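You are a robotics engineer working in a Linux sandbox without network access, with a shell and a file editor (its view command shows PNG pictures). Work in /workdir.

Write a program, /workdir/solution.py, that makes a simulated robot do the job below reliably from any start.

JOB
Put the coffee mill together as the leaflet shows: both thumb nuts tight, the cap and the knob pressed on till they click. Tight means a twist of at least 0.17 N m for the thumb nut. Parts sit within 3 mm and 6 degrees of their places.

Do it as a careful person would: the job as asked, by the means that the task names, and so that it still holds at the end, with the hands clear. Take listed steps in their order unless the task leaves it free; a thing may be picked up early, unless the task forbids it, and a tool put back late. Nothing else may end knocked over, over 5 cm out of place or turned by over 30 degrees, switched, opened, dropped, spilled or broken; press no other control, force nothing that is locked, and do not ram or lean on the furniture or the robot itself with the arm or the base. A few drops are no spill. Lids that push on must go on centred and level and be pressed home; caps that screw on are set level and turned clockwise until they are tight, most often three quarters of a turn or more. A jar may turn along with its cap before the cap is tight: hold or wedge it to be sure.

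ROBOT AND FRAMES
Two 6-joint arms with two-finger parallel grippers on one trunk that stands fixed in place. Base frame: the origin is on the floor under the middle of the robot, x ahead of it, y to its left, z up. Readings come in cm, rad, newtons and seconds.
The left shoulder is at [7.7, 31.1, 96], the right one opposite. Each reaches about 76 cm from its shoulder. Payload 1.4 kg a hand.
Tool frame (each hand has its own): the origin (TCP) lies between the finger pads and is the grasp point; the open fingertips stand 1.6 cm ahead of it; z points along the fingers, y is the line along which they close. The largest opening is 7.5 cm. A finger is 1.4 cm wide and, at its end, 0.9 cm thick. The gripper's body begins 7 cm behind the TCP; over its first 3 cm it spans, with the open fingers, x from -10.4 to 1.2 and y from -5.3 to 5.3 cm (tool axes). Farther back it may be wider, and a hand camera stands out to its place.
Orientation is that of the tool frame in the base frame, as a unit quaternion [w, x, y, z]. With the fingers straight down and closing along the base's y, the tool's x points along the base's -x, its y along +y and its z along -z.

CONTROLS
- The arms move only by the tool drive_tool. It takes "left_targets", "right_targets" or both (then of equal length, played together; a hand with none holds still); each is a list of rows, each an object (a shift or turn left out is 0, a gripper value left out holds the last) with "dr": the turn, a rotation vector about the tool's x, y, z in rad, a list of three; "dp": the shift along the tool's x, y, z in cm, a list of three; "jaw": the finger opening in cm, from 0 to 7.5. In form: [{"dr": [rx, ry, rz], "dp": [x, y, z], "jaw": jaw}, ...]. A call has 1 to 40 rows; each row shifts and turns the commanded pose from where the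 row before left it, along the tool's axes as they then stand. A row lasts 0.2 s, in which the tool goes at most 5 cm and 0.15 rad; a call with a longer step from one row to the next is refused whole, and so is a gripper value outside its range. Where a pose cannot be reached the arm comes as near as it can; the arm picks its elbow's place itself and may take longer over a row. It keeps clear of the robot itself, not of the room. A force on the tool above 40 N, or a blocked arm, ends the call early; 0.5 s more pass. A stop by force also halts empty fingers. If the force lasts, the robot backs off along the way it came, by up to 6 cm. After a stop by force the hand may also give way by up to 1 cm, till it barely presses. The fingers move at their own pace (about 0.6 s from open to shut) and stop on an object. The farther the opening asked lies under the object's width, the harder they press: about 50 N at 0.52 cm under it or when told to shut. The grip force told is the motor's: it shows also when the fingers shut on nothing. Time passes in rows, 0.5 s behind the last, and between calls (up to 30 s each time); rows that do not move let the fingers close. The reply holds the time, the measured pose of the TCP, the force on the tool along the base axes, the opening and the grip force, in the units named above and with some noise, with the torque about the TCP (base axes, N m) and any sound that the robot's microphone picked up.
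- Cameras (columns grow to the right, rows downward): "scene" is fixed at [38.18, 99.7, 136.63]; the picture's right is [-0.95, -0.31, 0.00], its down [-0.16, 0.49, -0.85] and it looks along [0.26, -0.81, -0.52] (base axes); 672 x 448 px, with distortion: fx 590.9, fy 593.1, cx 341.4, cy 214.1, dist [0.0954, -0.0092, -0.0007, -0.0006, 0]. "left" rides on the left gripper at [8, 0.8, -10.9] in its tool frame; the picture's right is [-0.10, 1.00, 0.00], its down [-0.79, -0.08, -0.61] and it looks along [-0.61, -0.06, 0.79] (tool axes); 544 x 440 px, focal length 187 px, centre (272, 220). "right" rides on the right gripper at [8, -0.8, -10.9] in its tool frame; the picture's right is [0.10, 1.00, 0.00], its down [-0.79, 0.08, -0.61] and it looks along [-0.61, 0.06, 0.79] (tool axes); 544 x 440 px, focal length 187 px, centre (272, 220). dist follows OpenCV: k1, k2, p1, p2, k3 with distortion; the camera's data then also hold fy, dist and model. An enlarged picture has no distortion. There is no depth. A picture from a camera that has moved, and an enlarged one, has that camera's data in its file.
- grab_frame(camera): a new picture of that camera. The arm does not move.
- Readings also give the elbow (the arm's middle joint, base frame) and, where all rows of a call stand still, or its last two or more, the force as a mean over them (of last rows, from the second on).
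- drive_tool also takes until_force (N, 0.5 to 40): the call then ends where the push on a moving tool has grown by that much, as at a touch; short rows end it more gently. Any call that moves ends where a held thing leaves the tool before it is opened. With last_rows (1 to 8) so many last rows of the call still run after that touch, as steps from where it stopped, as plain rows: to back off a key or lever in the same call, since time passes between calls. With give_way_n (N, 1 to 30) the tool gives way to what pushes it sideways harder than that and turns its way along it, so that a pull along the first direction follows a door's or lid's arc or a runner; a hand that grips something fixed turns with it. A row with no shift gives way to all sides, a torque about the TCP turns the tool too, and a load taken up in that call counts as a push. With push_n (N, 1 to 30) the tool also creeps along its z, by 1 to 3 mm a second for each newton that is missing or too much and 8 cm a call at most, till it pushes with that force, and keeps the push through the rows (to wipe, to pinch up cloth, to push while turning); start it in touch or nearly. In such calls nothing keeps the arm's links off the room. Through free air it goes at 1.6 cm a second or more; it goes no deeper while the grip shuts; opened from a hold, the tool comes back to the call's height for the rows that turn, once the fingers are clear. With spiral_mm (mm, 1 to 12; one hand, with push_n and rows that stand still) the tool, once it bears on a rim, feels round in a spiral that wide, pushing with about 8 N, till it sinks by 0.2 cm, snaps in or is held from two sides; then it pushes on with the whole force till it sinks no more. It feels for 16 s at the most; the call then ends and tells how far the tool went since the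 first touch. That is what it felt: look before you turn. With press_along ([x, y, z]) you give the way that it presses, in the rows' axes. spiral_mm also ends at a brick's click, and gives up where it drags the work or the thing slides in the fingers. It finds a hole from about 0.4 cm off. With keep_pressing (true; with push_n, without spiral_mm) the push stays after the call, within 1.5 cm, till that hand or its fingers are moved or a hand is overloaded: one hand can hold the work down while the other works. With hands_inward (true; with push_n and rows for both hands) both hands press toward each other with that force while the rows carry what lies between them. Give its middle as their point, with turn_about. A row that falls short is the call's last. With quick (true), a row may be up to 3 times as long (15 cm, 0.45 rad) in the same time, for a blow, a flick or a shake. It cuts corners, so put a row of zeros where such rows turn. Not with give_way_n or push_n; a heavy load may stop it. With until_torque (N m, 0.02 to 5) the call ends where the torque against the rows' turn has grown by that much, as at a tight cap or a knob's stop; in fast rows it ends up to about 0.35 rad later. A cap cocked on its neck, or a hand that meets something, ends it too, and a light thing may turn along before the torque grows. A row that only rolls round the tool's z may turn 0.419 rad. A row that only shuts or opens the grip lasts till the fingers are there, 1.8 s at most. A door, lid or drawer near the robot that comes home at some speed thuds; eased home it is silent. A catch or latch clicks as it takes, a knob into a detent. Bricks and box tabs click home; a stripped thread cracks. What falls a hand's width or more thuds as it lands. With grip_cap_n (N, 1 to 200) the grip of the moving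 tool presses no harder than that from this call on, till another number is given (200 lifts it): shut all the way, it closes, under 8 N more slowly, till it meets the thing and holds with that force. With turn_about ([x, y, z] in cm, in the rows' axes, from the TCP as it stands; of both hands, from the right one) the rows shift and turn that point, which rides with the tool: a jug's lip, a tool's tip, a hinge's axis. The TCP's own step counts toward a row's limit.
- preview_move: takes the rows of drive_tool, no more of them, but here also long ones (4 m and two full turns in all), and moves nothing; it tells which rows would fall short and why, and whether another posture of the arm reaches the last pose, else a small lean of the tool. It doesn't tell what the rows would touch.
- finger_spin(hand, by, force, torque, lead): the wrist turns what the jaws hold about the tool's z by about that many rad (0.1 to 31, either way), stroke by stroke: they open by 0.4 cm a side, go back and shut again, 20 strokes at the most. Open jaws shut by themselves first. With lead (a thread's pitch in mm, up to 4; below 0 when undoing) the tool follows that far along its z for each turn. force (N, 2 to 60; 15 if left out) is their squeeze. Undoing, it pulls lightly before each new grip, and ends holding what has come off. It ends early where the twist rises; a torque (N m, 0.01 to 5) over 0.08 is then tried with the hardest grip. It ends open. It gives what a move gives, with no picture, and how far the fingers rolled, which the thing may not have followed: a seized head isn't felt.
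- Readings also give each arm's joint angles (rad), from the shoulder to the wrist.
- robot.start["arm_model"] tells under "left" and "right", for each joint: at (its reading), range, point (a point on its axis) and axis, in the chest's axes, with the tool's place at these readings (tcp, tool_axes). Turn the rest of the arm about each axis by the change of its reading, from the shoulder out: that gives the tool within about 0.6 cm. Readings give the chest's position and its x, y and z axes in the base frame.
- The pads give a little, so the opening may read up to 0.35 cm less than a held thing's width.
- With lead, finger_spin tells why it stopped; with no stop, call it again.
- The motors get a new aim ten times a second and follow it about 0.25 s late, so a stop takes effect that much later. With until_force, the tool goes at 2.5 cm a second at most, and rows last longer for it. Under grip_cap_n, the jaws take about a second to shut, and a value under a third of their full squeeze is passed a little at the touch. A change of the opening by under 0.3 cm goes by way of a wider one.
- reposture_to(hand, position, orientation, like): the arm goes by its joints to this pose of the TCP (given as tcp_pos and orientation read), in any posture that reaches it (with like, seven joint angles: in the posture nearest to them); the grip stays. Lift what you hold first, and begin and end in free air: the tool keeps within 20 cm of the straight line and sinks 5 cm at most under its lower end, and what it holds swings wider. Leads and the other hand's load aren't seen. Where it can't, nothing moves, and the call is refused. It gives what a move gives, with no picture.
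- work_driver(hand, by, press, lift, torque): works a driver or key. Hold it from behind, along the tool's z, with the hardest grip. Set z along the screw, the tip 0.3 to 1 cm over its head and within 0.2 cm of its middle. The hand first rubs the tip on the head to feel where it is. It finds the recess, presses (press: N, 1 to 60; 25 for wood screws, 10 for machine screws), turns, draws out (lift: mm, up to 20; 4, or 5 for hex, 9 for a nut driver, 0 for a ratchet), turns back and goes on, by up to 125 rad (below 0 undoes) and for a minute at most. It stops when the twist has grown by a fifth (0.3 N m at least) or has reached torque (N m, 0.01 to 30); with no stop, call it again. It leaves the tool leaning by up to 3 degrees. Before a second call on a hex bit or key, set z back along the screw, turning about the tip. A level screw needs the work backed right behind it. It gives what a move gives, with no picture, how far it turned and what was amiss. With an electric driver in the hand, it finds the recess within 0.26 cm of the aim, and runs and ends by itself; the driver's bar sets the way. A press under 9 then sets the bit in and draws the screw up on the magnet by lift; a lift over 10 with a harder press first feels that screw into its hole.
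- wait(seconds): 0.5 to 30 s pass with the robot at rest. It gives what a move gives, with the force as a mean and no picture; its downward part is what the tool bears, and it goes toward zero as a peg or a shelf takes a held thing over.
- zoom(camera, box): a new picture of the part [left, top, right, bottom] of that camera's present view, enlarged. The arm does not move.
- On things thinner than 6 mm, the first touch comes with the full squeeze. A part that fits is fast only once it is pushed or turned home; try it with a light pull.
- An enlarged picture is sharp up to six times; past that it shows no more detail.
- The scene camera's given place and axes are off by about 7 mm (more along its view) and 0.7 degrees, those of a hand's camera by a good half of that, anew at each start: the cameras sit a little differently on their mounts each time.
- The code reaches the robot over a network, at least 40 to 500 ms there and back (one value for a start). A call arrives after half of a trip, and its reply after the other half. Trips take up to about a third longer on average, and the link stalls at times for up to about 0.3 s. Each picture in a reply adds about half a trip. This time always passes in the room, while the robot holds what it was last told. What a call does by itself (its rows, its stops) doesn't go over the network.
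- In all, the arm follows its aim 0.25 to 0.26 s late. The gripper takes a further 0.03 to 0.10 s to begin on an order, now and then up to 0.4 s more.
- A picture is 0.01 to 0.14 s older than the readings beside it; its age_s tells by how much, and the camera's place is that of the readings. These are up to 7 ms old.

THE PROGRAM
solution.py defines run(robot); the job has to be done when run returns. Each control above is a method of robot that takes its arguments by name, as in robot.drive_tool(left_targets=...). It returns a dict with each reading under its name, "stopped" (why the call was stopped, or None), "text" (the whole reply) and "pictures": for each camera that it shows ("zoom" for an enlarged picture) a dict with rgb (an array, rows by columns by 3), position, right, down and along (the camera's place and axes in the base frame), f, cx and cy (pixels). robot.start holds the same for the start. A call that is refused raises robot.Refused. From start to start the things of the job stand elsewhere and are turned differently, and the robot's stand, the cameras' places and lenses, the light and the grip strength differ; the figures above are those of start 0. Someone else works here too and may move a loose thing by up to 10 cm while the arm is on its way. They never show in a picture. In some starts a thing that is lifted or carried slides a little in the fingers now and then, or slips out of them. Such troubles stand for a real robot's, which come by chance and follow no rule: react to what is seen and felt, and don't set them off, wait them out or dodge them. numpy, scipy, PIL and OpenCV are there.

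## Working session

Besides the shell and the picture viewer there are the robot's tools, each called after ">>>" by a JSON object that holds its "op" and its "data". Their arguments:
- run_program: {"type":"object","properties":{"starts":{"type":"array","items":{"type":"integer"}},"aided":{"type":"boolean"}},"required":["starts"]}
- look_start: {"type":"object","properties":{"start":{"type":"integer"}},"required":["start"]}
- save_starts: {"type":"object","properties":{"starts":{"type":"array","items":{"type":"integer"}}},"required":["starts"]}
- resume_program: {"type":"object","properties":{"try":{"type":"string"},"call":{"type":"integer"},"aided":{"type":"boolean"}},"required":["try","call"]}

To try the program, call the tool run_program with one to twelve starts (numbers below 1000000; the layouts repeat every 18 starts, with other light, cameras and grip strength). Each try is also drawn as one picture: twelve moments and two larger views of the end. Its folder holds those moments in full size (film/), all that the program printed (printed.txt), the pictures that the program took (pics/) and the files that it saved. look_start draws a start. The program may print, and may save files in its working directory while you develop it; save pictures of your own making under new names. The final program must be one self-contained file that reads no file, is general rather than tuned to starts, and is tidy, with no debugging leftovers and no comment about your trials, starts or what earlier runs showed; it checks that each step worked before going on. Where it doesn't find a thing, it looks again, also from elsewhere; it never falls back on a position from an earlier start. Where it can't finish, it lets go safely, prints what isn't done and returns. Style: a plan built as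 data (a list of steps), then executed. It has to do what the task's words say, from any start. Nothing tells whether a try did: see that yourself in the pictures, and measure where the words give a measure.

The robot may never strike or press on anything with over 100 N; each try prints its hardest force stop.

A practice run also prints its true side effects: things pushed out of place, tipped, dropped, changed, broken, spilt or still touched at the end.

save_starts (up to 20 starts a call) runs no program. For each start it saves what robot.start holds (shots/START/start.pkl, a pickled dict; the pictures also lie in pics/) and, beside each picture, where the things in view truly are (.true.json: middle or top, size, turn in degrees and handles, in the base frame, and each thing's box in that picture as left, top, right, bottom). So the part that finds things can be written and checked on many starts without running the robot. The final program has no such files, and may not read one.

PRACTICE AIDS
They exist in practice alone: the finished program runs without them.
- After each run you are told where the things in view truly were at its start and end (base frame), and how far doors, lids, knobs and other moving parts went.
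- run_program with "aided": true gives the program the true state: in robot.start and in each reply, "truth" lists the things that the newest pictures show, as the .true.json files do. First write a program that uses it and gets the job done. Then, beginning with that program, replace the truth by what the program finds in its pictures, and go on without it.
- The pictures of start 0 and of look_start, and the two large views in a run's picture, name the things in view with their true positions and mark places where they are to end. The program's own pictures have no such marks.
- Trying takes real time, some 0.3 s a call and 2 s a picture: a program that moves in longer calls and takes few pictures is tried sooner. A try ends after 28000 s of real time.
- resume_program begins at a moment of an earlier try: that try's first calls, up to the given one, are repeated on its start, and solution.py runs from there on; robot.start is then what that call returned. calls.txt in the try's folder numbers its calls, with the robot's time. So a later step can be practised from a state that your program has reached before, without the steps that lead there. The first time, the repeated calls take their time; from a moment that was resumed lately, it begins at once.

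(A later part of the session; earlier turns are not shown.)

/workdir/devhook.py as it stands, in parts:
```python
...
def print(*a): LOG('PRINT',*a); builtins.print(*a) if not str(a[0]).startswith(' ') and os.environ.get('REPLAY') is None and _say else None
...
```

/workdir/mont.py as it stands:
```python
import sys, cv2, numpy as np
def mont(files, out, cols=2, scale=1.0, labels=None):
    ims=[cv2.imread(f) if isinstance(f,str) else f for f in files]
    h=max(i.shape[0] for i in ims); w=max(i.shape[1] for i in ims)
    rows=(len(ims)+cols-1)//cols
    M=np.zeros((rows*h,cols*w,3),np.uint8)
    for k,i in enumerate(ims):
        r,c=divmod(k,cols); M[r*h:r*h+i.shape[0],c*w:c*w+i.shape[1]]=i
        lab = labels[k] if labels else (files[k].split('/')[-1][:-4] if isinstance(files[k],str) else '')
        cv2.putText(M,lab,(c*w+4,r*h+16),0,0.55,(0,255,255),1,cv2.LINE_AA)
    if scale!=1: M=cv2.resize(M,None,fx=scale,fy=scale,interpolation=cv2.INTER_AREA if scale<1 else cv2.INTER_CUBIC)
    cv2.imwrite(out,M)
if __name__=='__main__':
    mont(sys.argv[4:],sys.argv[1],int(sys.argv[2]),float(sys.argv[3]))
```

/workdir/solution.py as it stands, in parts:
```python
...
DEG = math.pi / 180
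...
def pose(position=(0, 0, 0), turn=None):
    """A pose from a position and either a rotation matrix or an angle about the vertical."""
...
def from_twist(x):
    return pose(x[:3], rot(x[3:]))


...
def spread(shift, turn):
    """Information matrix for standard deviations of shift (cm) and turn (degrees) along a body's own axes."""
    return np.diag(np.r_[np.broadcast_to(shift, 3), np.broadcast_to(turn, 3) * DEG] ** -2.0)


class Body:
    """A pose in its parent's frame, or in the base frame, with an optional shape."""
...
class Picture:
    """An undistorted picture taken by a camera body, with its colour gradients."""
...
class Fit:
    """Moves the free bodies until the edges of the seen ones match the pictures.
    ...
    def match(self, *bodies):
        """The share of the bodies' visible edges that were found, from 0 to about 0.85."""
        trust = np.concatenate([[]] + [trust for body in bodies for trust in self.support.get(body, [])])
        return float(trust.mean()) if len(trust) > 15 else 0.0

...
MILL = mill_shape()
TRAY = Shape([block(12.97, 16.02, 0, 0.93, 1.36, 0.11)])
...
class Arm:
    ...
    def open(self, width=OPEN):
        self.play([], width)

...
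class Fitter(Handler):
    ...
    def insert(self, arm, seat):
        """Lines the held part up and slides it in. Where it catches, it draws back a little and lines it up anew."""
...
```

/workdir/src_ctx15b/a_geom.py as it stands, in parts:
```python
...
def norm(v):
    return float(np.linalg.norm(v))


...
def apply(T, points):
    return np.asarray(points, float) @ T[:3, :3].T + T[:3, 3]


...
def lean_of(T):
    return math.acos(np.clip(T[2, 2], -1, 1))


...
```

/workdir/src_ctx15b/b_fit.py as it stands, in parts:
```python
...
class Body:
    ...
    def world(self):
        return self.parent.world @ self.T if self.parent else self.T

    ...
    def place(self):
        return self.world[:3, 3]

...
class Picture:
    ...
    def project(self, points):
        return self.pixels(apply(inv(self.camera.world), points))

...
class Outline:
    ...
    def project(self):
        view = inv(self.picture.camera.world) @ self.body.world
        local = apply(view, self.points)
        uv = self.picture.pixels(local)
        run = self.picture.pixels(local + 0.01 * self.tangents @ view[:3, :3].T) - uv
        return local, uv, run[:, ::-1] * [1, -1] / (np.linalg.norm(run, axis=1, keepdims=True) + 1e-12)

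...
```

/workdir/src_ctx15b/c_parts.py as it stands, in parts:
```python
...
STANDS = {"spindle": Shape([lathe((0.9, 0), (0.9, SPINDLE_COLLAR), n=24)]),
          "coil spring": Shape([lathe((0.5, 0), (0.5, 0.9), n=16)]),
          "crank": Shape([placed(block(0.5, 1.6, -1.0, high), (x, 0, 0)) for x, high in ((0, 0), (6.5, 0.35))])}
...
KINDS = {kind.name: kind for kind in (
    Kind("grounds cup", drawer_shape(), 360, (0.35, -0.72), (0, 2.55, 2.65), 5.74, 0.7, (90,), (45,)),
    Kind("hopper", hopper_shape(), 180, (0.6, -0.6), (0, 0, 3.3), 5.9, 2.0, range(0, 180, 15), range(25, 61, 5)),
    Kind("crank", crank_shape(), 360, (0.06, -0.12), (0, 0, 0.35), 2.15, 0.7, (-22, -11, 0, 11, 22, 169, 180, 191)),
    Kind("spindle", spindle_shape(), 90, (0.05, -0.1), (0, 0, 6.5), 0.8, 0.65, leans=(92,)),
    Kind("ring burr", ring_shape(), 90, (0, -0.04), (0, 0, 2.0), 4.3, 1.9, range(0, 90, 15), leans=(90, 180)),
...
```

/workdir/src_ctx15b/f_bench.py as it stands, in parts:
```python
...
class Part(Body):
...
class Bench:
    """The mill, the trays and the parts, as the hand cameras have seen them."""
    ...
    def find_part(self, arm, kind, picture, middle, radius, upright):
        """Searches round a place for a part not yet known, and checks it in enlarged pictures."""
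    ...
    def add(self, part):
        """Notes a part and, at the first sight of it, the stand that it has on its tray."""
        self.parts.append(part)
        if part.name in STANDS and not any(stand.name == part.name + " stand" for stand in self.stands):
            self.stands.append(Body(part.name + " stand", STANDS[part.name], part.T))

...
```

View /tmp/m157b.png

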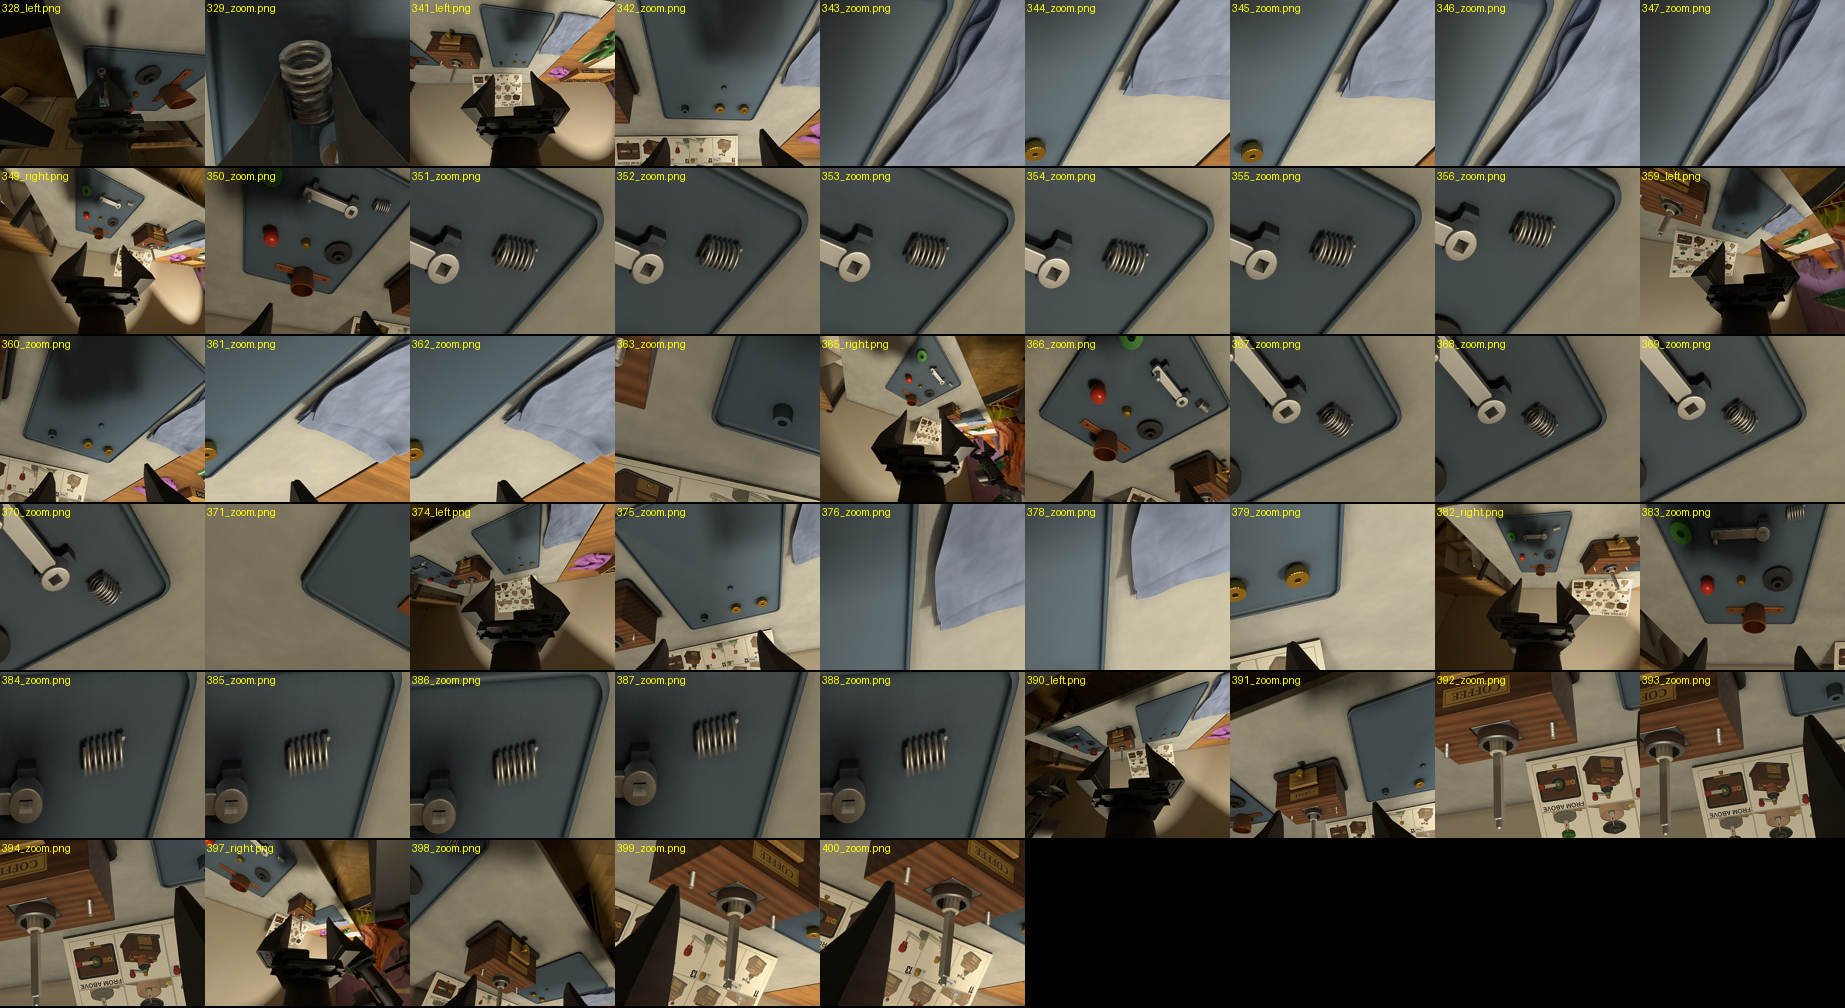

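View /tmp/m157c.png

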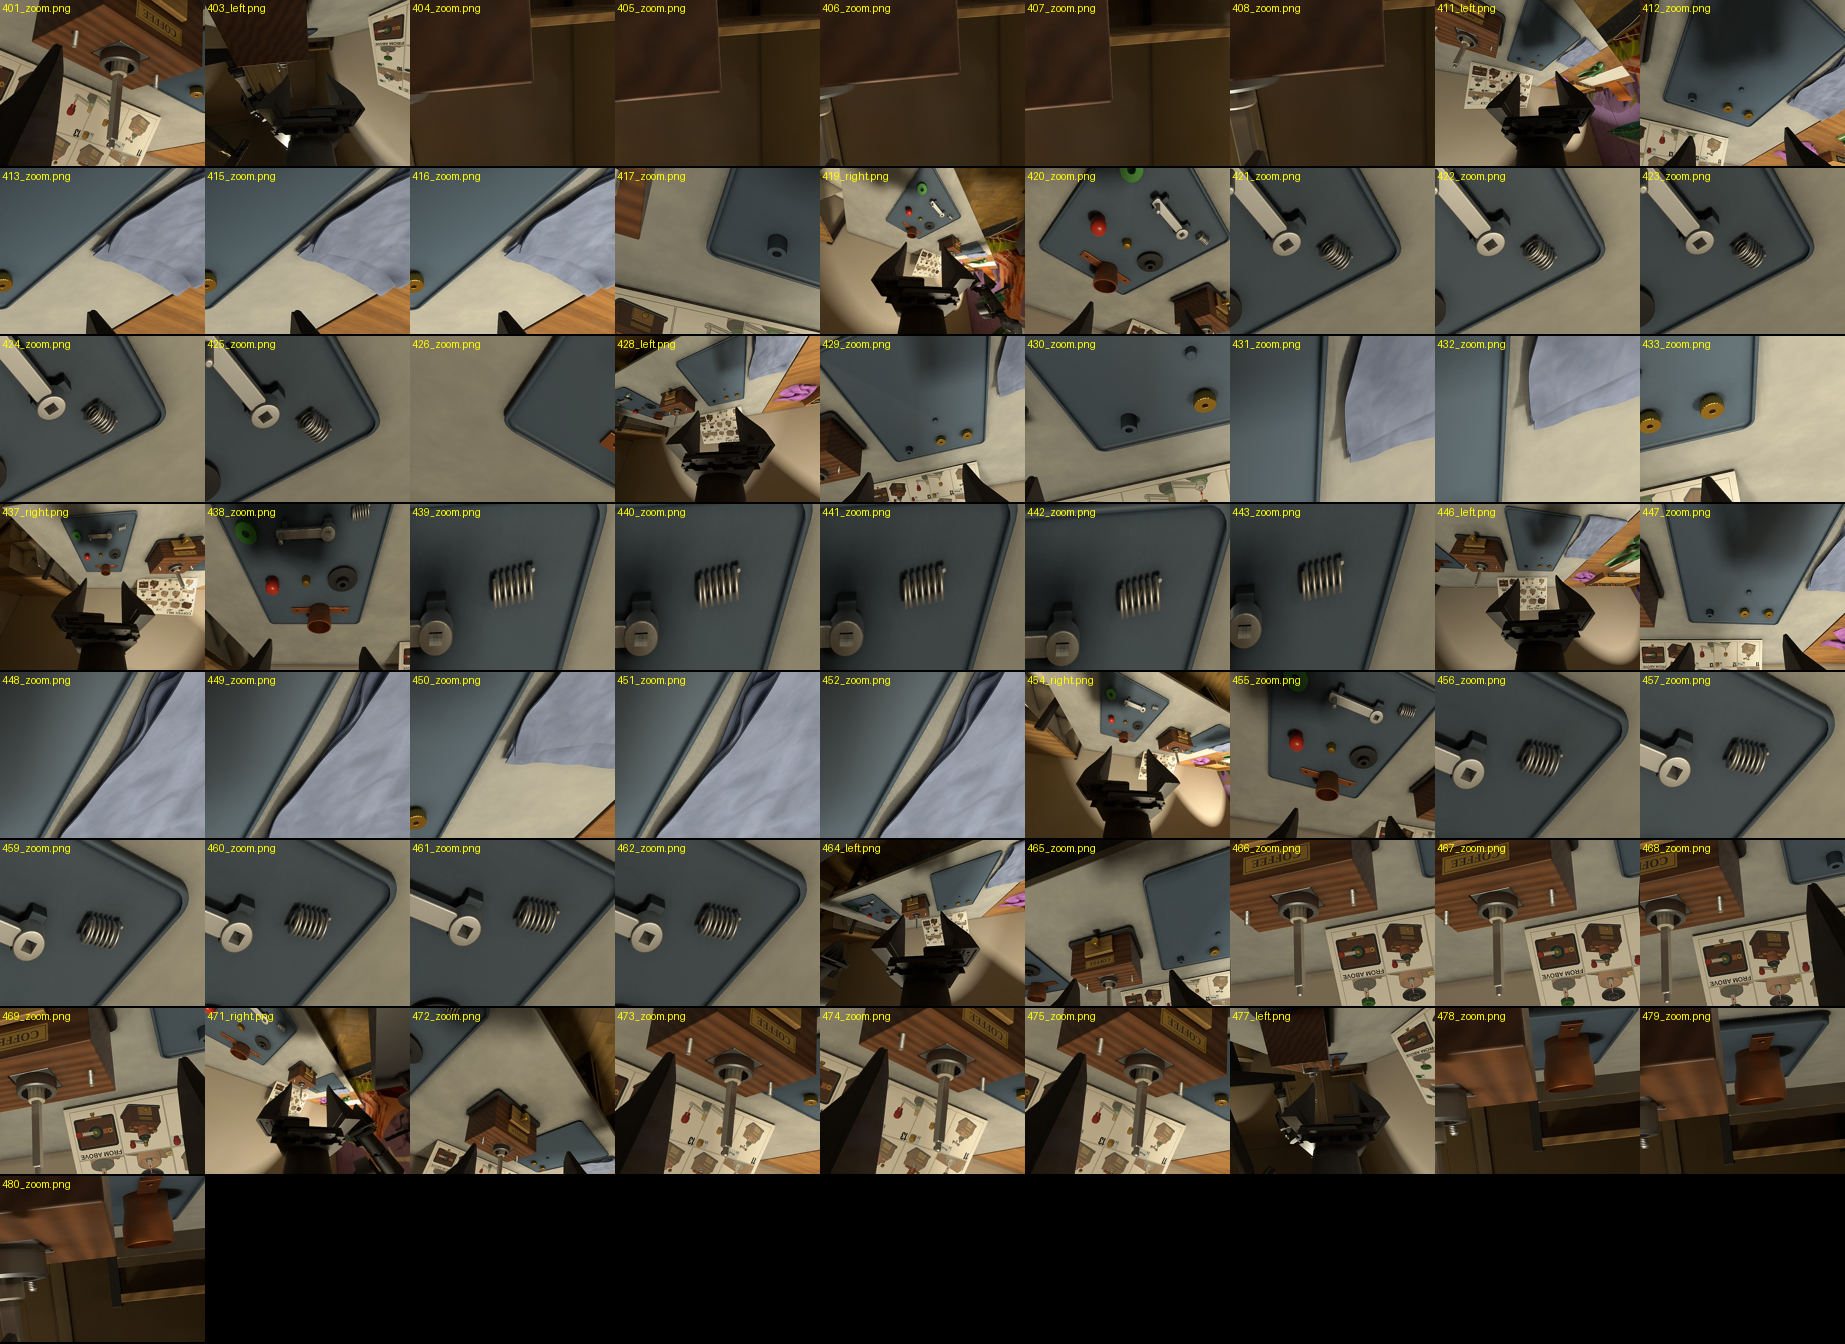

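```bash
cd /workdir; cat src/b_fit.py; grep -n "def picture" -A32 src/d_arm.py; cat runs/041_start157/pics/351_zoom.json
```

```text
# ---------------------------------------------------------------- fitting shapes to pictures

def spread(shift, turn):
    """Information matrix for standard deviations of shift (cm) and turn (degrees) along a body's own axes."""
    return np.diag(np.r_[np.broadcast_to(shift, 3), np.broadcast_to(turn, 3) * DEG] ** -2.0)


class Body:
    """A pose in its parent's frame, or in the base frame, with an optional shape."""

    def __init__(self, name, shape=None, T=None, parent=None):
        self.name, self.shape, self.parent = name, shape, parent
        self.T = np.eye(4) if T is None else T

    def chain(self):
        return [self] + (self.parent.chain() if self.parent else [])

    @property
    def world(self):
        return self.parent.world @ self.T if self.parent else self.T

    @property
    def place(self):
        return self.world[:3, 3]

    def attach(self, parent):
        T = self.world
        self.parent, self.T = parent, inv(parent.world) @ T if parent else T


class Picture:
    """An undistorted picture taken by a camera body, with its colour gradients."""

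    def __init__(self, data, camera):
        self.camera, self.rgb, self.f = camera, data["rgb"], float(data["f"])
        self.centre = np.array([data["cx"] - 0.5, data["cy"] - 0.5])
        self.size = np.array(self.rgb.shape[1::-1])
        self.smooth = cv2.GaussianBlur(self.rgb.astype(np.float32), (0, 0), 0.8)
        self.gx = cv2.Sobel(self.smooth, -1, 1, 0, scale=1 / 8)
        self.gy = cv2.Sobel(self.smooth, -1, 0, 1, scale=1 / 8)
        self.grain = float(np.quantile(np.linalg.norm(self.gx[::3, ::3], axis=2), 0.3))
        self.maps = {}

    def pixels(self, local):
        return self.centre + self.f * local[..., :2] / np.maximum(local[..., 2:], 0.5)

    def project(self, points):
        return self.pixels(apply(inv(self.camera.world), points))

    def inside(self, uv, margin=3):
        return ((uv > margin) & (uv < self.size - 1 - margin)).all(-1)

    @staticmethod
    def read(image, uv):
        return cv2.remap(image, uv.astype(np.float32), None, cv2.INTER_LINEAR, borderMode=cv2.BORDER_REPLICATE)

    def strength(self, rise, brightness):
        ratio = np.maximum(rise, 0) / (1.2 * self.grain + 0.25 + 0.008 * brightness)
        return ratio ** 2 / (ratio ** 2 + 2)

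    def crossings(self, uv, normals, width):
        """The sharp edges along short lines through the points: their offsets and strengths."""
        steps = np.arange(-width - 3, width + 4)
        line = uv[:, None] + steps[:, None] * normals[:, None]
        side = 1.5 * normals[:, None, ::-1] * [1, -1]
        gx, gy = (sum(self.read(g, line + k * side) for k in (-1, 0, 1)) / 3 for g in (self.gx, self.gy))
        nx, ny = normals.T[:, :, None, None].astype(np.float32)
        across = np.linalg.norm(gx * nx + gy * ny, axis=2)
        along = np.linalg.norm(gy * nx - gx * ny, axis=2)[:, 3:-3]
        mid, before, after = across[:, 3:-3], across[:, 2:-4], across[:, 4:-2]
        rise = mid - np.minimum(across[:, :-6], across[:, 6:]) - 1.2 * along
        weight = self.strength(rise, self.read(self.smooth, line[:, 3:-3]).mean(2)) * ((mid >= before) & (mid > after))
        weight *= self.inside(line[:, 3:-3], 1) * (0.4 + 0.6 * mid / (mid.max(1, keepdims=True) + 1e-6))
        offset = steps[3:-3] + np.clip(0.5 * (before - after) / np.minimum(before - 2 * mid + after, -1e-6), -0.5, 0.5)
        best = np.argsort(-weight, axis=1)[:, :5]
        return np.take_along_axis(offset, best, 1), np.take_along_axis(weight, best, 1)

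    def edge_maps(self, slack):
        """For eight directions, how strong an edge lies within slack pixels of each pixel."""
        if not self.maps:
            xx, xy, yy = (self.gx ** 2).sum(2), (self.gx * self.gy).sum(2), (self.gy ** 2).sum(2)
            size = np.sqrt(xx + yy)
            rise = size - cv2.morphologyEx(size, cv2.MORPH_OPEN, np.ones((7, 7), np.uint8))
            strong = self.strength(0.7 * rise, self.smooth.mean(2))
            angle = np.arctan2(2 * xy, xx - yy)
            self.maps[0] = [(255 * strong * np.clip(4 * np.cos(angle - k * math.pi / 4) - 2.6, 0, 1)).astype(np.uint8)
                            for k in range(8)]
        if slack not in self.maps:
            disc = cv2.getStructuringElement(cv2.MORPH_ELLIPSE, (2 * slack + 1,) * 2)
            self.maps[slack] = [cv2.blur(cv2.dilate(layer, disc), (slack | 1,) * 2) for layer in self.maps[0]]
        return np.asarray(self.maps[slack])

    def near_edge(self, uv, radius):
        """Which of the pixels have a clear edge within the radius."""
        distance = cv2.distanceTransform((self.edge_maps(1).max(0) < 150).astype(np.uint8), cv2.DIST_L2, 3)
        return distance[tuple(np.clip(uv, 0, self.size - 1).astype(int).T[::-1])] < radius


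class Outline:
    """Points spread evenly over those edges of a body that a picture should show."""

    def __init__(self, picture, body, others=(), count=250):
        self.picture, self.body = picture, body
        shape, eye = body.shape, picture.camera.place
        view = inv(picture.camera.world) @ body.world
        ends = shape.points[shape.edges_from(inv(view)[:3, 3])]
        depths = apply(view, ends)[..., 2:]
        ends = ends + (ends[:, ::-1] - ends) * np.clip((4 - depths) / (np.abs(depths[:, ::-1] - depths) + 1e-9), 0, 1)
        uv = picture.pixels(apply(view, ends))
        lengths = np.linalg.norm(uv[:, 1] - uv[:, 0], axis=1) * (depths > 4).any(1)[:, 0]
        lengths *= ((uv.max(1) > 0) & (uv.min(1) < picture.size)).all(1)
        total = np.cumsum(lengths) + 1e-9
        marks = np.arange(0.5, total[-1], max(2.5, total[-1] / (4 * count)))
        which = np.searchsorted(total, marks)
        a, b = ends[which, 0], ends[which, 1]
        points = a + ((total[which] - marks) / lengths[which])[:, None] * (b - a)
        keep = np.flatnonzero(picture.inside(picture.pixels(apply(view, points))))
        for other in [body] + [o for o in others if o is not body]:
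            if len(keep):
                back = inv(other.world)
                keep = keep[~other.shape.hides(apply(back, eye), apply(back @ body.world, points[keep]))]
        if len(keep) > count:
            keep = keep[np.linspace(0, len(keep) - 1, count).astype(int)]
        self.points = points[keep]
        self.tangents = ((b - a) / np.linalg.norm(b - a, axis=1, keepdims=True))[keep]

    def __len__(self):
        return len(self.points)

    def project(self):
        view = inv(self.picture.camera.world) @ self.body.world
        local = apply(view, self.points)
        uv = self.picture.pixels(local)
        run = self.picture.pixels(local + 0.01 * self.tangents @ view[:3, :3].T) - uv
        return local, uv, run[:, ::-1] * [1, -1] / (np.linalg.norm(run, axis=1, keepdims=True) + 1e-12)

    def search(self, width):
        local, self.uv, self.normals = self.project()
        self.scale = self.picture.f / max(float(np.median(local[:, 2])), 2.0)
        self.width = int(np.clip(width * self.scale, 3, 40))
        self.offsets, self.weights = self.picture.crossings(self.uv, self.normals, self.width)

    def misfit(self, sigma):
        """Per point, the softly chosen distance to an edge in pixels and the trust in it."""
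        self.local, uv, _ = self.project()
        gaps = self.offsets - ((uv - self.uv) * self.normals).sum(1, keepdims=True)
        likely = self.weights * np.exp(-0.5 * (gaps / sigma) ** 2)
        total = likely.sum(1)
        return (likely * gaps).sum(1) / (total + 1e-9), total / (total + 0.15)

    def pull(self):
        """How each point's pixel distance changes with its position in the base frame."""
        depth = np.maximum(self.local[:, 2:], 0.5)
        back = -(self.normals * self.local[:, :2]).sum(1, keepdims=True) / depth
        return self.picture.f / depth * np.c_[self.normals, back] @ self.picture.camera.world[:3, :3].T

    def jacobian(self, free):
        pull, points = self.pull(), apply(self.body.world, self.points)
        J = np.zeros((len(self), 6 * len(free)))
        for k, body in enumerate(free):
            sign = (body in self.body.chain()) - (body in self.picture.camera.chain())
            if sign:
                T = body.world
                J[:, 6 * k:6 * k + 6] = sign * np.c_[pull @ T[:3, :3], np.cross(points - T[:3, 3], pull) @ T[:3, :3]]
        return J

    def scores(self, shifts, slack):
        """Edge support for the body under each shift (base frame), with slack in cm."""
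        local, _, normals = self.project()
        picture = self.picture
        maps = picture.edge_maps(int(np.clip(round(slack * picture.f / np.median(local[:, 2])), 1, 12)))
        layer = np.round(np.arctan2(normals[:, 1], normals[:, 0]) * 8 / math.pi).astype(int) % 8
        moves = (shifts @ picture.camera.world[:3, :3]).astype(np.float32)
        uv = picture.pixels(local.astype(np.float32) + moves[:, None])
        u, v = np.clip(uv + 0.5, 0, picture.size - 1).astype(int).transpose(2, 0, 1)
        return (maps[layer, v, u] * picture.inside(uv, 1)).mean(1) / 255


class Fit:
    """Moves the free bodies until the edges of the seen ones match the pictures.

    views: (picture, body) pairs; priors: body -> (expected pose, information matrix);
    width: how far the edges may be off at first, in cm.
    """

    def __init__(self, views, priors, others=(), width=0.3):
        self.free = list(priors)
        self.covariance = np.linalg.inv(self.prior(priors)[0])
        for band in [w for w in (width, width / 3) if w > 0.1] + [0.06]:
            self.outlines = [o for o in (Outline(picture, body, others) for picture, body in views) if len(o) > 5]
            for outline in self.outlines:
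                outline.search(band)
            for share in (0.5, 0.5, 0.35, 0.25, 0.18, 0.12):
                self.step(priors, share)
        self.support = {}
        for outline in self.outlines:
            trust = outline.misfit(self.noise(outline) + 0.3)[1]
            self.support.setdefault(outline.body, []).append(trust)

    @staticmethod
    def noise(outline):
        return math.hypot(0.5, 0.012 * outline.scale)

    def prior(self, priors):
        H, g = np.zeros((6 * len(self.free),) * 2), np.zeros(6 * len(self.free))
        for k, body in enumerate(self.free):
            expected, information = priors[body]
            part = slice(6 * k, 6 * k + 6)
            H[part, part], g[part] = information, information @ to_twist(inv(body.T) @ expected)
        return H, g

    def step(self, priors, share):
        H, g = self.prior(priors)
        for outline in self.outlines:
            sigma = max(share * outline.width, self.noise(outline))
            gaps, trust = outline.misfit(sigma)
            J = outline.jacobian(self.free)
            weights = trust / sigma ** 2 * min(0.5, 40 / len(outline))
            H += J.T @ (J * weights[:, None])
            g += J.T @ (gaps * weights)
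        self.covariance = np.linalg.inv(H)
        for body, change in zip(self.free, (self.covariance @ g).reshape(-1, 6)):
            body.T = body.T @ from_twist(change)

    def match(self, *bodies):
        """The share of the bodies' visible edges that were found, from 0 to about 0.85."""
        trust = np.concatenate([[]] + [trust for body in bodies for trust in self.support.get(body, [])])
        return float(trust.mean()) if len(trust) > 15 else 0.0

    def information(self, body):
        k = 6 * self.free.index(body)
        return np.linalg.inv(self.covariance[k:k + 6, k:k + 6])


def best_of(body, starts, attempt, riders=()):
    """Tries a fit from each first pose of a body, and leaves it and the riders as the best one has them.

    attempt gives a score and a fit; so does this.
    """
    bodies, results = [body, *riders], []
    first = [rider.T for rider in riders]
    for start in starts:
        for each, T in zip(bodies, [start] + first):
            each.T = T
        results.append((*attempt(), [each.T for each in bodies]))
    score, fit, poses = max(results, key=lambda result: result[0], default=(0.0, None, [body.T] + first))
    for each, T in zip(bodies, poses):
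        each.T = T
    return score, fit
396:    def picture(self, point=None, radius=0.0):
397-        """The camera's whole view, or an enlargement of what lies within a radius of a point, once the arm is at rest."""
398-        for _ in range(5):
399-            view = self.shoot(point, radius)
400-            T, J = self.linkage.forward(self.q)
401-            creep = gap_between(T, camera_pose(view) @ inv(self.mount))
402-            self.note(self.q + joint_change(J, creep))
403-            if size_of(creep) < 0.14:
404-                break
405-            self.robot.wait(seconds=0.5)
406-        return Picture(view, self.camera)
{"position": [23.27, -24.0, 105.0], "right": [-0.3304, 0.9434, -0.0287], "down": [0.3352, 0.1457, 0.9308], "along": [0.8823, 0.2979, -0.3643], "f": 1121.3, "cx": -158.4, "cy": 983.2, "age_s": 0.029}
```

```bash
cd /workdir; grep -n "^class Shape" -A95 src/a_geom.py; grep -n "def recover" -A45 src/k_steps.py; grep -n "does not reach that far" -B28 -A6 src/d_arm.py src/g_room.py | head -120
```

```text
158:class Shape:
159-    """Solids, plus closed lines drawn on them, that can tell which edges a camera sees."""
160-
161-    def __init__(self, solids, lines=(), crease=40 * DEG):
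162-        starts = np.cumsum([0] + [len(points) for points, _ in solids] + [len(line) for line in lines])
163-        self.points = np.vstack([points for points, _ in solids] + list(lines))
164-        self.faces = np.vstack([faces + start for (_, faces), start in zip(solids, starts)])
165-        a, b, c = self.points[self.faces].transpose(1, 0, 2)
166-        normals = np.cross(b - a, c - a)
167-        self.areas = np.linalg.norm(normals, axis=1) + 1e-12
168-        self.normals = normals / self.areas[:, None]
169-        self.levels = (self.normals * a).sum(1)
170-        edges = np.sort(self.faces[:, [0, 1, 1, 2, 2, 0]].reshape(-1, 2), axis=1)
171-        order = np.lexsort(edges.T)
172-        self.edges = edges[order[::2]]
173-        self.sides = order.reshape(-1, 2) // 3
174-        self.sharp = (self.normals[self.sides[:, 0]] * self.normals[self.sides[:, 1]]).sum(1) < math.cos(crease)
175-        loops = [start + np.arange(len(line)) for line, start in zip(lines, starts[len(solids):])]
176-        self.lines = np.vstack([np.zeros((0, 2), int)] + [np.c_[loop, np.roll(loop, 1)] for loop in loops])
177-        self.low, self.high = self.points.min(0), self.points.max(0)
178-        self.middle = (self.low + self.high) / 2
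179-        self.reach = float(np.linalg.norm(self.points - self.middle, axis=1).max())
180-        self.bounds = [bounds(points) for points, _ in solids]
181-
182-    def distance(self, points):
183-        """How far each point lies outside the boxes and upright cylinders round the solids."""
184-        nearest = np.full(len(points), np.inf)
185-        for middle, half, is_round in self.bounds:
186-            gaps = np.abs(points - middle) - half
187-            if is_round:
188-                gaps[:, :2] = np.c_[np.hypot(*(points - middle)[:, :2].T) - half[0], np.full(len(points), -9.0)]
189-            nearest = np.minimum(nearest, np.linalg.norm(np.maximum(gaps, 0), axis=1) + np.minimum(gaps.max(1), 0))
190-        return nearest
191-
192-    def resting(self, spot, turn):
193-        """The pose in which the shape, so turned, rests on a floor with its middle over a spot."""
194-        return pose(spot - turn @ self.middle * [1, 1, 0] - UP * (self.points @ turn[2]).min(), turn)
195-
196-    def skin(self, spacing):
197-        """Points on the surface, about a spacing apart."""
198-        rng = np.random.default_rng(0)
199-        count = int(2 * self.areas.sum() / spacing ** 2)
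200-        faces = self.faces[rng.choice(len(self.faces), count, p=self.areas / self.areas.sum())]
201-        points = np.vstack([self.points, (self.points[faces] * rng.dirichlet(np.ones(3), count)[..., None]).sum(1)])
202-        return points[np.unique(np.round(points / spacing), axis=0, return_index=True)[1]]
203-
204-    def edges_from(self, eye):
205-        front = (self.normals @ eye > self.levels)[self.sides]
206-        return np.vstack([self.edges[(front[:, 0] != front[:, 1]) | (self.sharp & front[:, 0])], self.lines])
207-
208-    def hides(self, eye, points, slack=0.08):
209-        """Which of the points lie behind this shape, seen from the eye."""
210-        rays = points - eye
211-        lengths = np.linalg.norm(rays, axis=1)
212-        rays = rays / lengths[:, None]
213-        along = rays @ (self.middle - eye)
214-        near = np.flatnonzero(norm(self.middle - eye) ** 2 - along ** 2 < self.reach ** 2)
215-        hidden = np.zeros(len(points), bool)
216-        front = self.normals @ eye > self.levels
217-        if len(near) and front.any():
218-            a, b, c = (self.points[self.faces[front]] - eye).transpose(1, 0, 2)
219-            d = rays[near]
220-            ray, face = np.nonzero((d @ np.cross(a, b).T <= 0) & (d @ np.cross(b, c).T <= 0) & (d @ np.cross(c, a).T <= 0))
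221-            normals = self.normals[front][face]
222-            depth = (normals * a[face]).sum(1) / np.minimum((normals * d[ray]).sum(1), -1e-9)
223-            hidden[near[ray[(depth > 0) & (depth < lengths[near[ray]] - slack)]]] = True
224-        return hidden
190:    def recover(self, seat, trouble):
191-        """After trouble, gets the hands into a state from which the step can be tried again."""
192-        if "other arm" in str(trouble):
193-            self.berth += 2
194-        for arm in self.arms:
195-            part = arm.held
196-            if part and (isinstance(trouble, Slipped) or arm.jaw < part.width - 0.6):
197-                self.release(arm)
198-                if self.before(part, seat) or part.seat:
199-                    part.seat = seat
200-                else:
201-                    self.parts.remove(part)
202-            elif part and not part.seat and part.name != "spindle":
203-                if self.before(part, seat):
204-                    arm.move(shifted(arm.T, self.way(seat) * (self.distance(part, seat) - seat.clear - 2)), step=1, free=False)
205-                self.set_aside(arm)
206-            elif not part and arm.jaw < OPEN - 0.3:
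207-                arm.open(max(arm.jaw, KINDS[seat.part].width + SNUG))
208-                self.withdraw(arm)
209-        if (part := self.part_in(seat)) and not any(arm.held for arm in self.arms):
210-            self.confirm(self.nearest_arm(part), part, seat, seat.clear)
211-
212-    def stand_down(self):
213-        """Lets go of anything that is still held, where it is safe, and takes the hands clear."""
214-        for arm in self.arms:
215-            with contextlib.suppress(*FAULTS):
216-                if arm.held and arm.held.seat:
217-                    self.release(arm)
218-                elif arm.held:
219-                    self.set_aside(arm)
220-            with contextlib.suppress(*FAULTS):
221-                self.rest(arm)
src/d_arm.py-270-                raise Slipped(f"the part slipped out of the {self.side} hand")
src/d_arm.py-271-            if stop:
src/d_arm.py-272-                raise (Blocked if "blocked" in stop else Trouble)(f"the {self.side} arm stopped: {stop}")
src/d_arm.py-273-        return reply
src/d_arm.py-274-
src/d_arm.py-275-    def resync(self):
src/d_arm.py-276-        """In free air, tells the motors outright to stay where they are, since a long sum of shifts drifts from its aim."""
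src/d_arm.py-277-        aim = self.q + self.give(self.q)
src/d_arm.py-278-        if self.run > 90 and self.linkage.ease(aim) > 0.1:
src/d_arm.py-279-            T = self.linkage.forward(aim)[0]
src/d_arm.py-280-            with contextlib.suppress(self.robot.Refused):
src/d_arm.py-281-                reply = self.robot.reposture_to(hand=self.side, position=T[:3, 3].tolist(), like=np.insert(aim, 2, 0).tolist(),
src/d_arm.py-282-                                                orientation=np.roll(Rotation.from_matrix(T[:3, :3]).as_quat(), 1).tolist())
src/d_arm.py-283-                self.aim, self.run = aim, 0.0
src/d_arm.py-284-                self.take(reply)
src/d_arm.py-285-
src/d_arm.py-286-    def follow(self, poses, jaw=None, free=True, push=(0, 0, 0), **options):
src/d_arm.py-287-        """Passes through the poses, aiming ahead of each joint by what holds it back.
src/d_arm.py-288-
src/d_arm.py-289-        free: it touches nothing, so that its lag tells its friction; push: a force (N, base axes) that it is to exert.
src/d_arm.py-290-        """
src/d_arm.py-291-        lead = self.slack
src/d_arm.py-292-        if free:
src/d_arm.py-293-            self.resync()
src/d_arm.py-294-        aims, q, mark, way = [], self.q, self.q, np.zeros(6)
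src/d_arm.py-295-        for target in poses:
src/d_arm.py-296-            q = self.joints_for(target, q)
src/d_arm.py-297-            if q is None:
src/d_arm.py:298:                raise Trouble(f"the {self.side} arm does not reach that far")
src/d_arm.py-299-            moved = np.abs(q - mark) > 0.6 * SCATTER
src/d_arm.py-300-            way, mark = np.where(moved, np.sign(q - mark), way), np.where(moved, q, mark)
src/d_arm.py-301-            aims.append(q + self.give(q, push) + np.where(way, way, lead) * self.trail)
src/d_arm.py-302-        reply = self.play(aims, jaw, **options)
src/d_arm.py-303-        if free:
src/d_arm.py-304-            surprise = np.clip(np.abs(way) * self.lag - way * self.trail, -2 * SCATTER, 2 * SCATTER)
```

```bash
cd /workdir; export OMP_NUM_THREADS=1; cat > /tmp/sp.py <<'E'
import sys,json,glob,math,pickle
import numpy as np
from PIL import Image
sys.path.insert(0,'/workdir')
import solution as S
from solution import *
D='/workdir/runs/041_start157/pics/'
def load(n):
    f=glob.glob(D+f'{n:03d}_*.json')[0]; d=json.load(open(f)); d['rgb']=np.array(Image.open(f[:-5]+'.png').convert('RGB')); return d
def campose(d):
    T=np.eye(4); R=np.c_[d['right'],d['down'],d['along']]; u,_,v=np.linalg.svd(R); T[:3,:3]=u@v; T[:3,3]=d['position']; return T
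mill=Body('mill',MILL,pose((50.8,14.5,74),-90*DEG))
trays=[Body('tray',TRAY,pose((50.6,40.1,74),-90*DEG)),Body('tray',TRAY,pose((50.1,-18.0,74),-92*DEG))]
def cam(n):
    d=load(n); T0=campose(d); c=Body('c',None,T0); p=Picture(d,c); best=None
    rng=np.random.default_rng(0)
    for k in range(14):
        c.T=T0@from_twist((k>0)*rng.normal(size=6)*np.r_[.6,.6,.6,.04,.04,.04])
        for w in (2.5,1.2,.4): f=Fit([(p,m) for m in [mill]+trays],{c:(T0,spread(1.5,4))},[mill],w)
        s=f.match(mill,*trays)
        if best is None or s>best[0]: best=s,c.T
    return best
if __name__=='__main__':
    out={}
    for n in (288,297,304,312,341,349,359,365,374,382,390,397,411,419,428,437,446,454,464,471):
        out[n]=cam(n); print(n,round(out[n][0],2),flush=True)
    pickle.dump(out,open('/tmp/cams157.pkl','wb'))
E
time python /tmp/sp.py
```

```text
288 0.75
297 0.68
304 0.76
312 0.69
341 0.77
349 0.74
359 0.75
365 0.67
374 0.76
382 0.75
390 0.78
397 0.72
411 0.76
419 0.66
428 0.77
437 0.76
446 0.78
454 0.75
464 0.79
471 0.73
real	1m2.625s
user	1m2.008s
sys	0m0.160s
```

```bash
cd /workdir; python mont.py /tmp/sp4.png 4 0.85 runs/041_start157/pics/{298,313,351,367,384,329,292,392}_zoom.png; grep -l "spring" runs/0[2-4]*/printed.txt | while read f; do echo $f $(grep -c spring $f); done | tr '\n' ';'
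```

```text
runs/021_start5/printed.txt 1;runs/021_start6/printed.txt 6;runs/024_start31/printed.txt 1;runs/027_start76/printed.txt 1;runs/027_start79/printed.txt 7;runs/028_start1/printed.txt 2;runs/028_start3/printed.txt 2;runs/028_start4/printed.txt 2;runs/028_start5/printed.txt 2;runs/032_start114/printed.txt 1;runs/039_start134/printed.txt 1;runs/040_start140/printed.txt 1;runs/040_start148/printed.txt 7;runs/041_start157/printed.txt 9;
```

View /tmp/sp4.png

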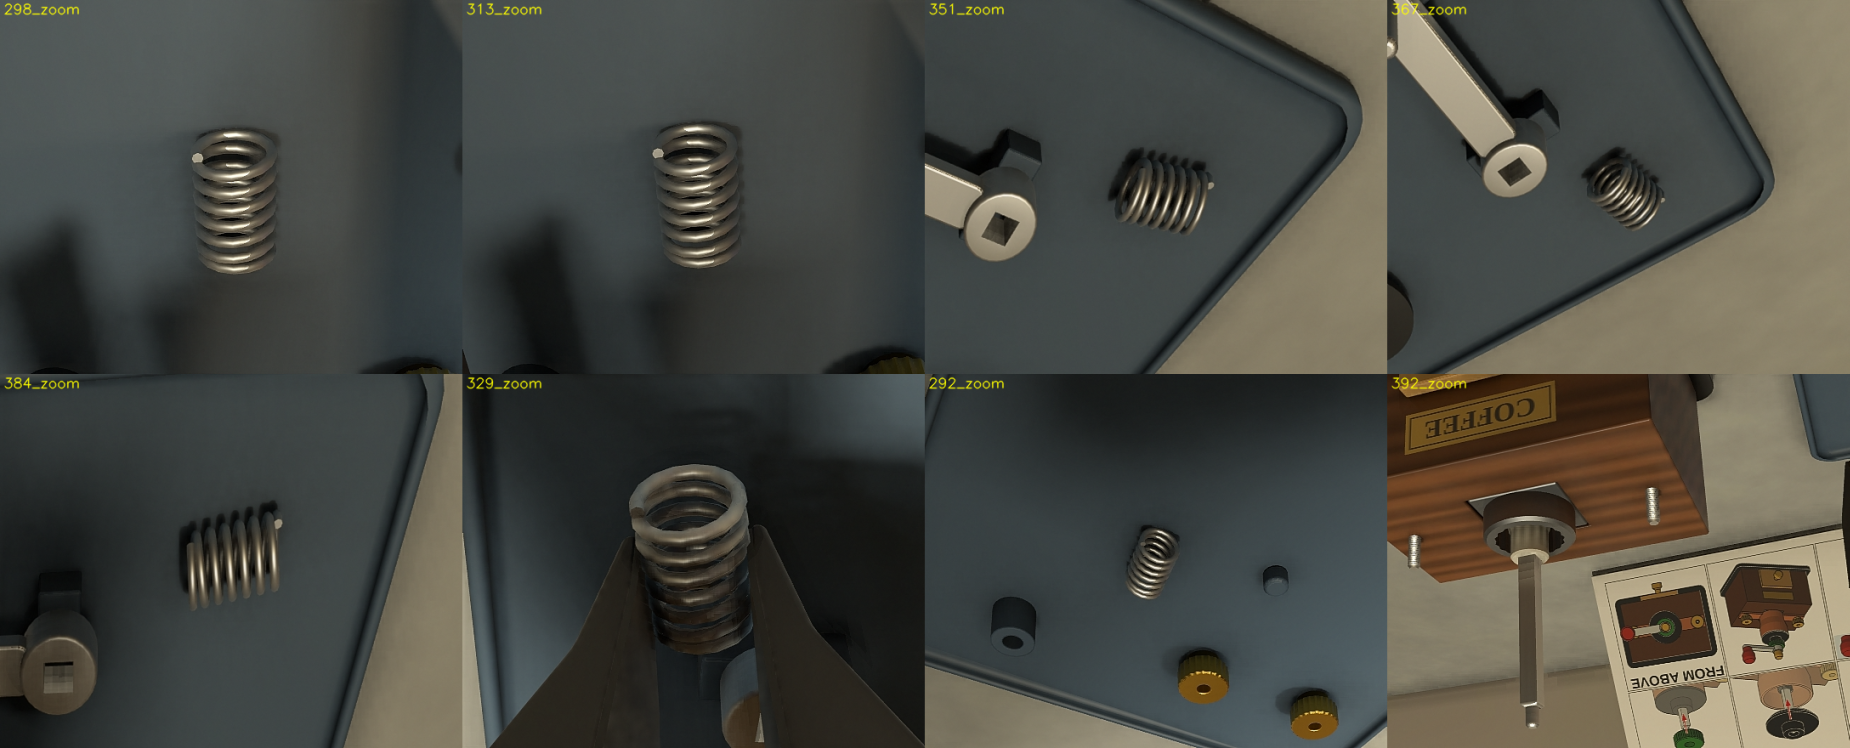

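```bash
cd /workdir; export OMP_NUM_THREADS=1; cat > /tmp/sp2.py <<'E'
import sys; sys.path.insert(0,'/tmp')
from sp import *
import os
cams=pickle.load(open('/tmp/cams157.pkl','rb'))
keys=sorted(cams)
allz=sorted(int(os.path.basename(f)[:3]) for f in glob.glob(D+'*_zoom.json'))
class FA:
    def __init__(s,n):
        s.camera=Body('c',None,cams[n][1]); P=np.array(load(n)['position'])
        s.base=np.array([7.7,31.1 if 'left' in glob.glob(D+f'{n:03d}_*.json')[0] else -31.1,96])
        s.z=[]
        for k in allz:
            if n<k<n+12:
                d=load(k)
                if norm(np.array(d['position'])-P)<0.3: s.z.append((k,Picture(d,s.camera)))
    def picture(s,pt,r):
        c=[(norm(p.project(pt[None])[0]-p.size/2),k,p) for k,p in s.z if p.f>700]
        d,k,p=min(c,key=lambda e:e[0]); s.last=(k,round(d)); return p
class B(Bench):
    def __init__(s,arm):
        s.arms=[arm]; s.mill=mill; s.trays=trays; s.stands=[]; s.parts=[]
        P=lambda k,x,y,z,a=0: s.add(Part(KINDS[k],pose((x,y,z),a*DEG)))
        P('spindle',50.8,14.5,80.1,-88);P('cone burr',50.8,14.5,82.22,-88);P('ring burr',50.8,14.5,81.9,-90)
        P('hopper',60.2,-16.3,74.5,-92);P('hopper cover',50.4,-11,74.5);P('setting ring',39.8,-26.8,74.5);P('crank',40.3,-13.9,75.5,-92)
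        P('thumb nut',60.5,48.6,74.5);P('thumb nut',60.6,42.1,74.5);P('spindle cap',50.1,-18.5,74.5);P('crank knob',49.9,-25.5,74.5)
        s.stands[0].T=pose((61.6,33.1,74.5)); s.stands.append(Body('coil spring stand',STANDS['coil spring'],pose((54.1,42.1,74.5))))
    screens=property(lambda s:s.solids)
    def examine(s,arm,part,w,angles=(0,)):
        sc=Bench.examine(s,arm,part,w,angles); m=apply(part.T,part.shape.middle)
        if VERB: print('     ex',arm.last,'lean %.0f'%(lean_of(part.T)/DEG),m.round(1),'head %.0f'%(math.degrees(math.atan2(part.T[1,2],part.T[0,2]))%180),'%.2f'%sc)
        return sc if arm.last[1]<170 else 0
VERB=1
def main(which=None):
    for n in which or keys:
        if n in (297,312): continue
        a=FA(n); b=B(a); pic=a.z[0][1]
        ray=a.camera.world[:3,:3]@np.r_[(pic.size/2-pic.centre)/pic.f,1]; mid=a.camera.place+ray*(77-a.camera.place[2])/ray[2]; mid[2]=74
        print(n,mid.round(0))
        p=b.find_part(a,KINDS['coil spring'],pic,mid,17,False)
        print('  ->',p and (apply(p.T,p.shape.middle).round(1),round(lean_of(p.T)/DEG)),flush=True)
if __name__=='__main__': main([int(x) for x in sys.argv[1:]])
E
time python /tmp/sp2.py 288 304 341 349 365 382 390 397
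```

```text
288 [51. 40. 74.]
     ex (290, 31) lean 90 [50.5 54.1 74.8] head 6 0.41
     ex (290, 3) lean 89 [51.5 55.9 74.8] head 84 0.36
     ex (290, 3) lean 92 [51.7 56.1 74.8] head 92 0.36
     ex (293, 3) lean 108 [55.2 36.8 75.5] head 13 0.73
  -> (array([55.2, 36.8, 75.5]), 108)
304 [51. 40. 74.]
     ex (306, 10) lean 92 [55.2 37.2 75.3] head 7 0.46
     ex (306, 4) lean 88 [55.3 36.8 75.4] head 9 0.71
     ex (308, 10) lean 47 [54.3 37.  75.5] head 2 0.58
  -> (array([55.3, 36.8, 75.4]), 88)
341 [51. 40. 74.]
     ex (343, 3) lean 89 [39.9 54.1 74.8] head 180 0.44
     ex (345, 4) lean 123 [50.7 53.9 74.9] head 93 0.42
     ex (347, 4) lean 135 [39.7 53.7 75.3] head 143 0.51
  -> None
349 [ 50. -18.  74.]
     ex (351, 3) lean 90 [38.3 -9.4 75.3] head 97 0.49
     ex (355, 5) lean 92 [38.2 -9.5 75.4] head 96 0.51
     ex (355, 5) lean 112 [38.3 -9.  75.2] head 112 0.54
     ex (355, 4) lean 112 [38.3 -9.1 75.3] head 113 0.53
  -> None
365 [ 50. -18.  74.]
     ex (370, 3) lean 88 [38.3 -9.3 75.4] head 93 0.47
     ex (369, 6) lean 87 [38.4 -8.9 75.4] head 98 0.48
     ex (367, 10) lean 91 [38.6 -9.2 75.3] head 108 0.40
     ex (368, 2) lean 134 [ 38.1 -10.3  76.3] head 64 0.63
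  -> None
382 [ 50. -18.  74.]
     ex (386, 11) lean 90 [37.8 -9.1 75.3] head 4 0.31
     ex (384, 3) lean 88 [38.6 -9.1 75.3] head 10 0.32
     ex (388, 4) lean 84 [38.1 -9.3 75.8] head 100 0.50
  -> None
390 [41. 23. 74.]
     ex (394, 5) lean 108 [54.4 21.1 84.6] head 49 0.49
  -> None
397 [41.  7. 74.]
  -> None
real	0m45.108s
user	0m44.606s
sys	0m0.369s
```

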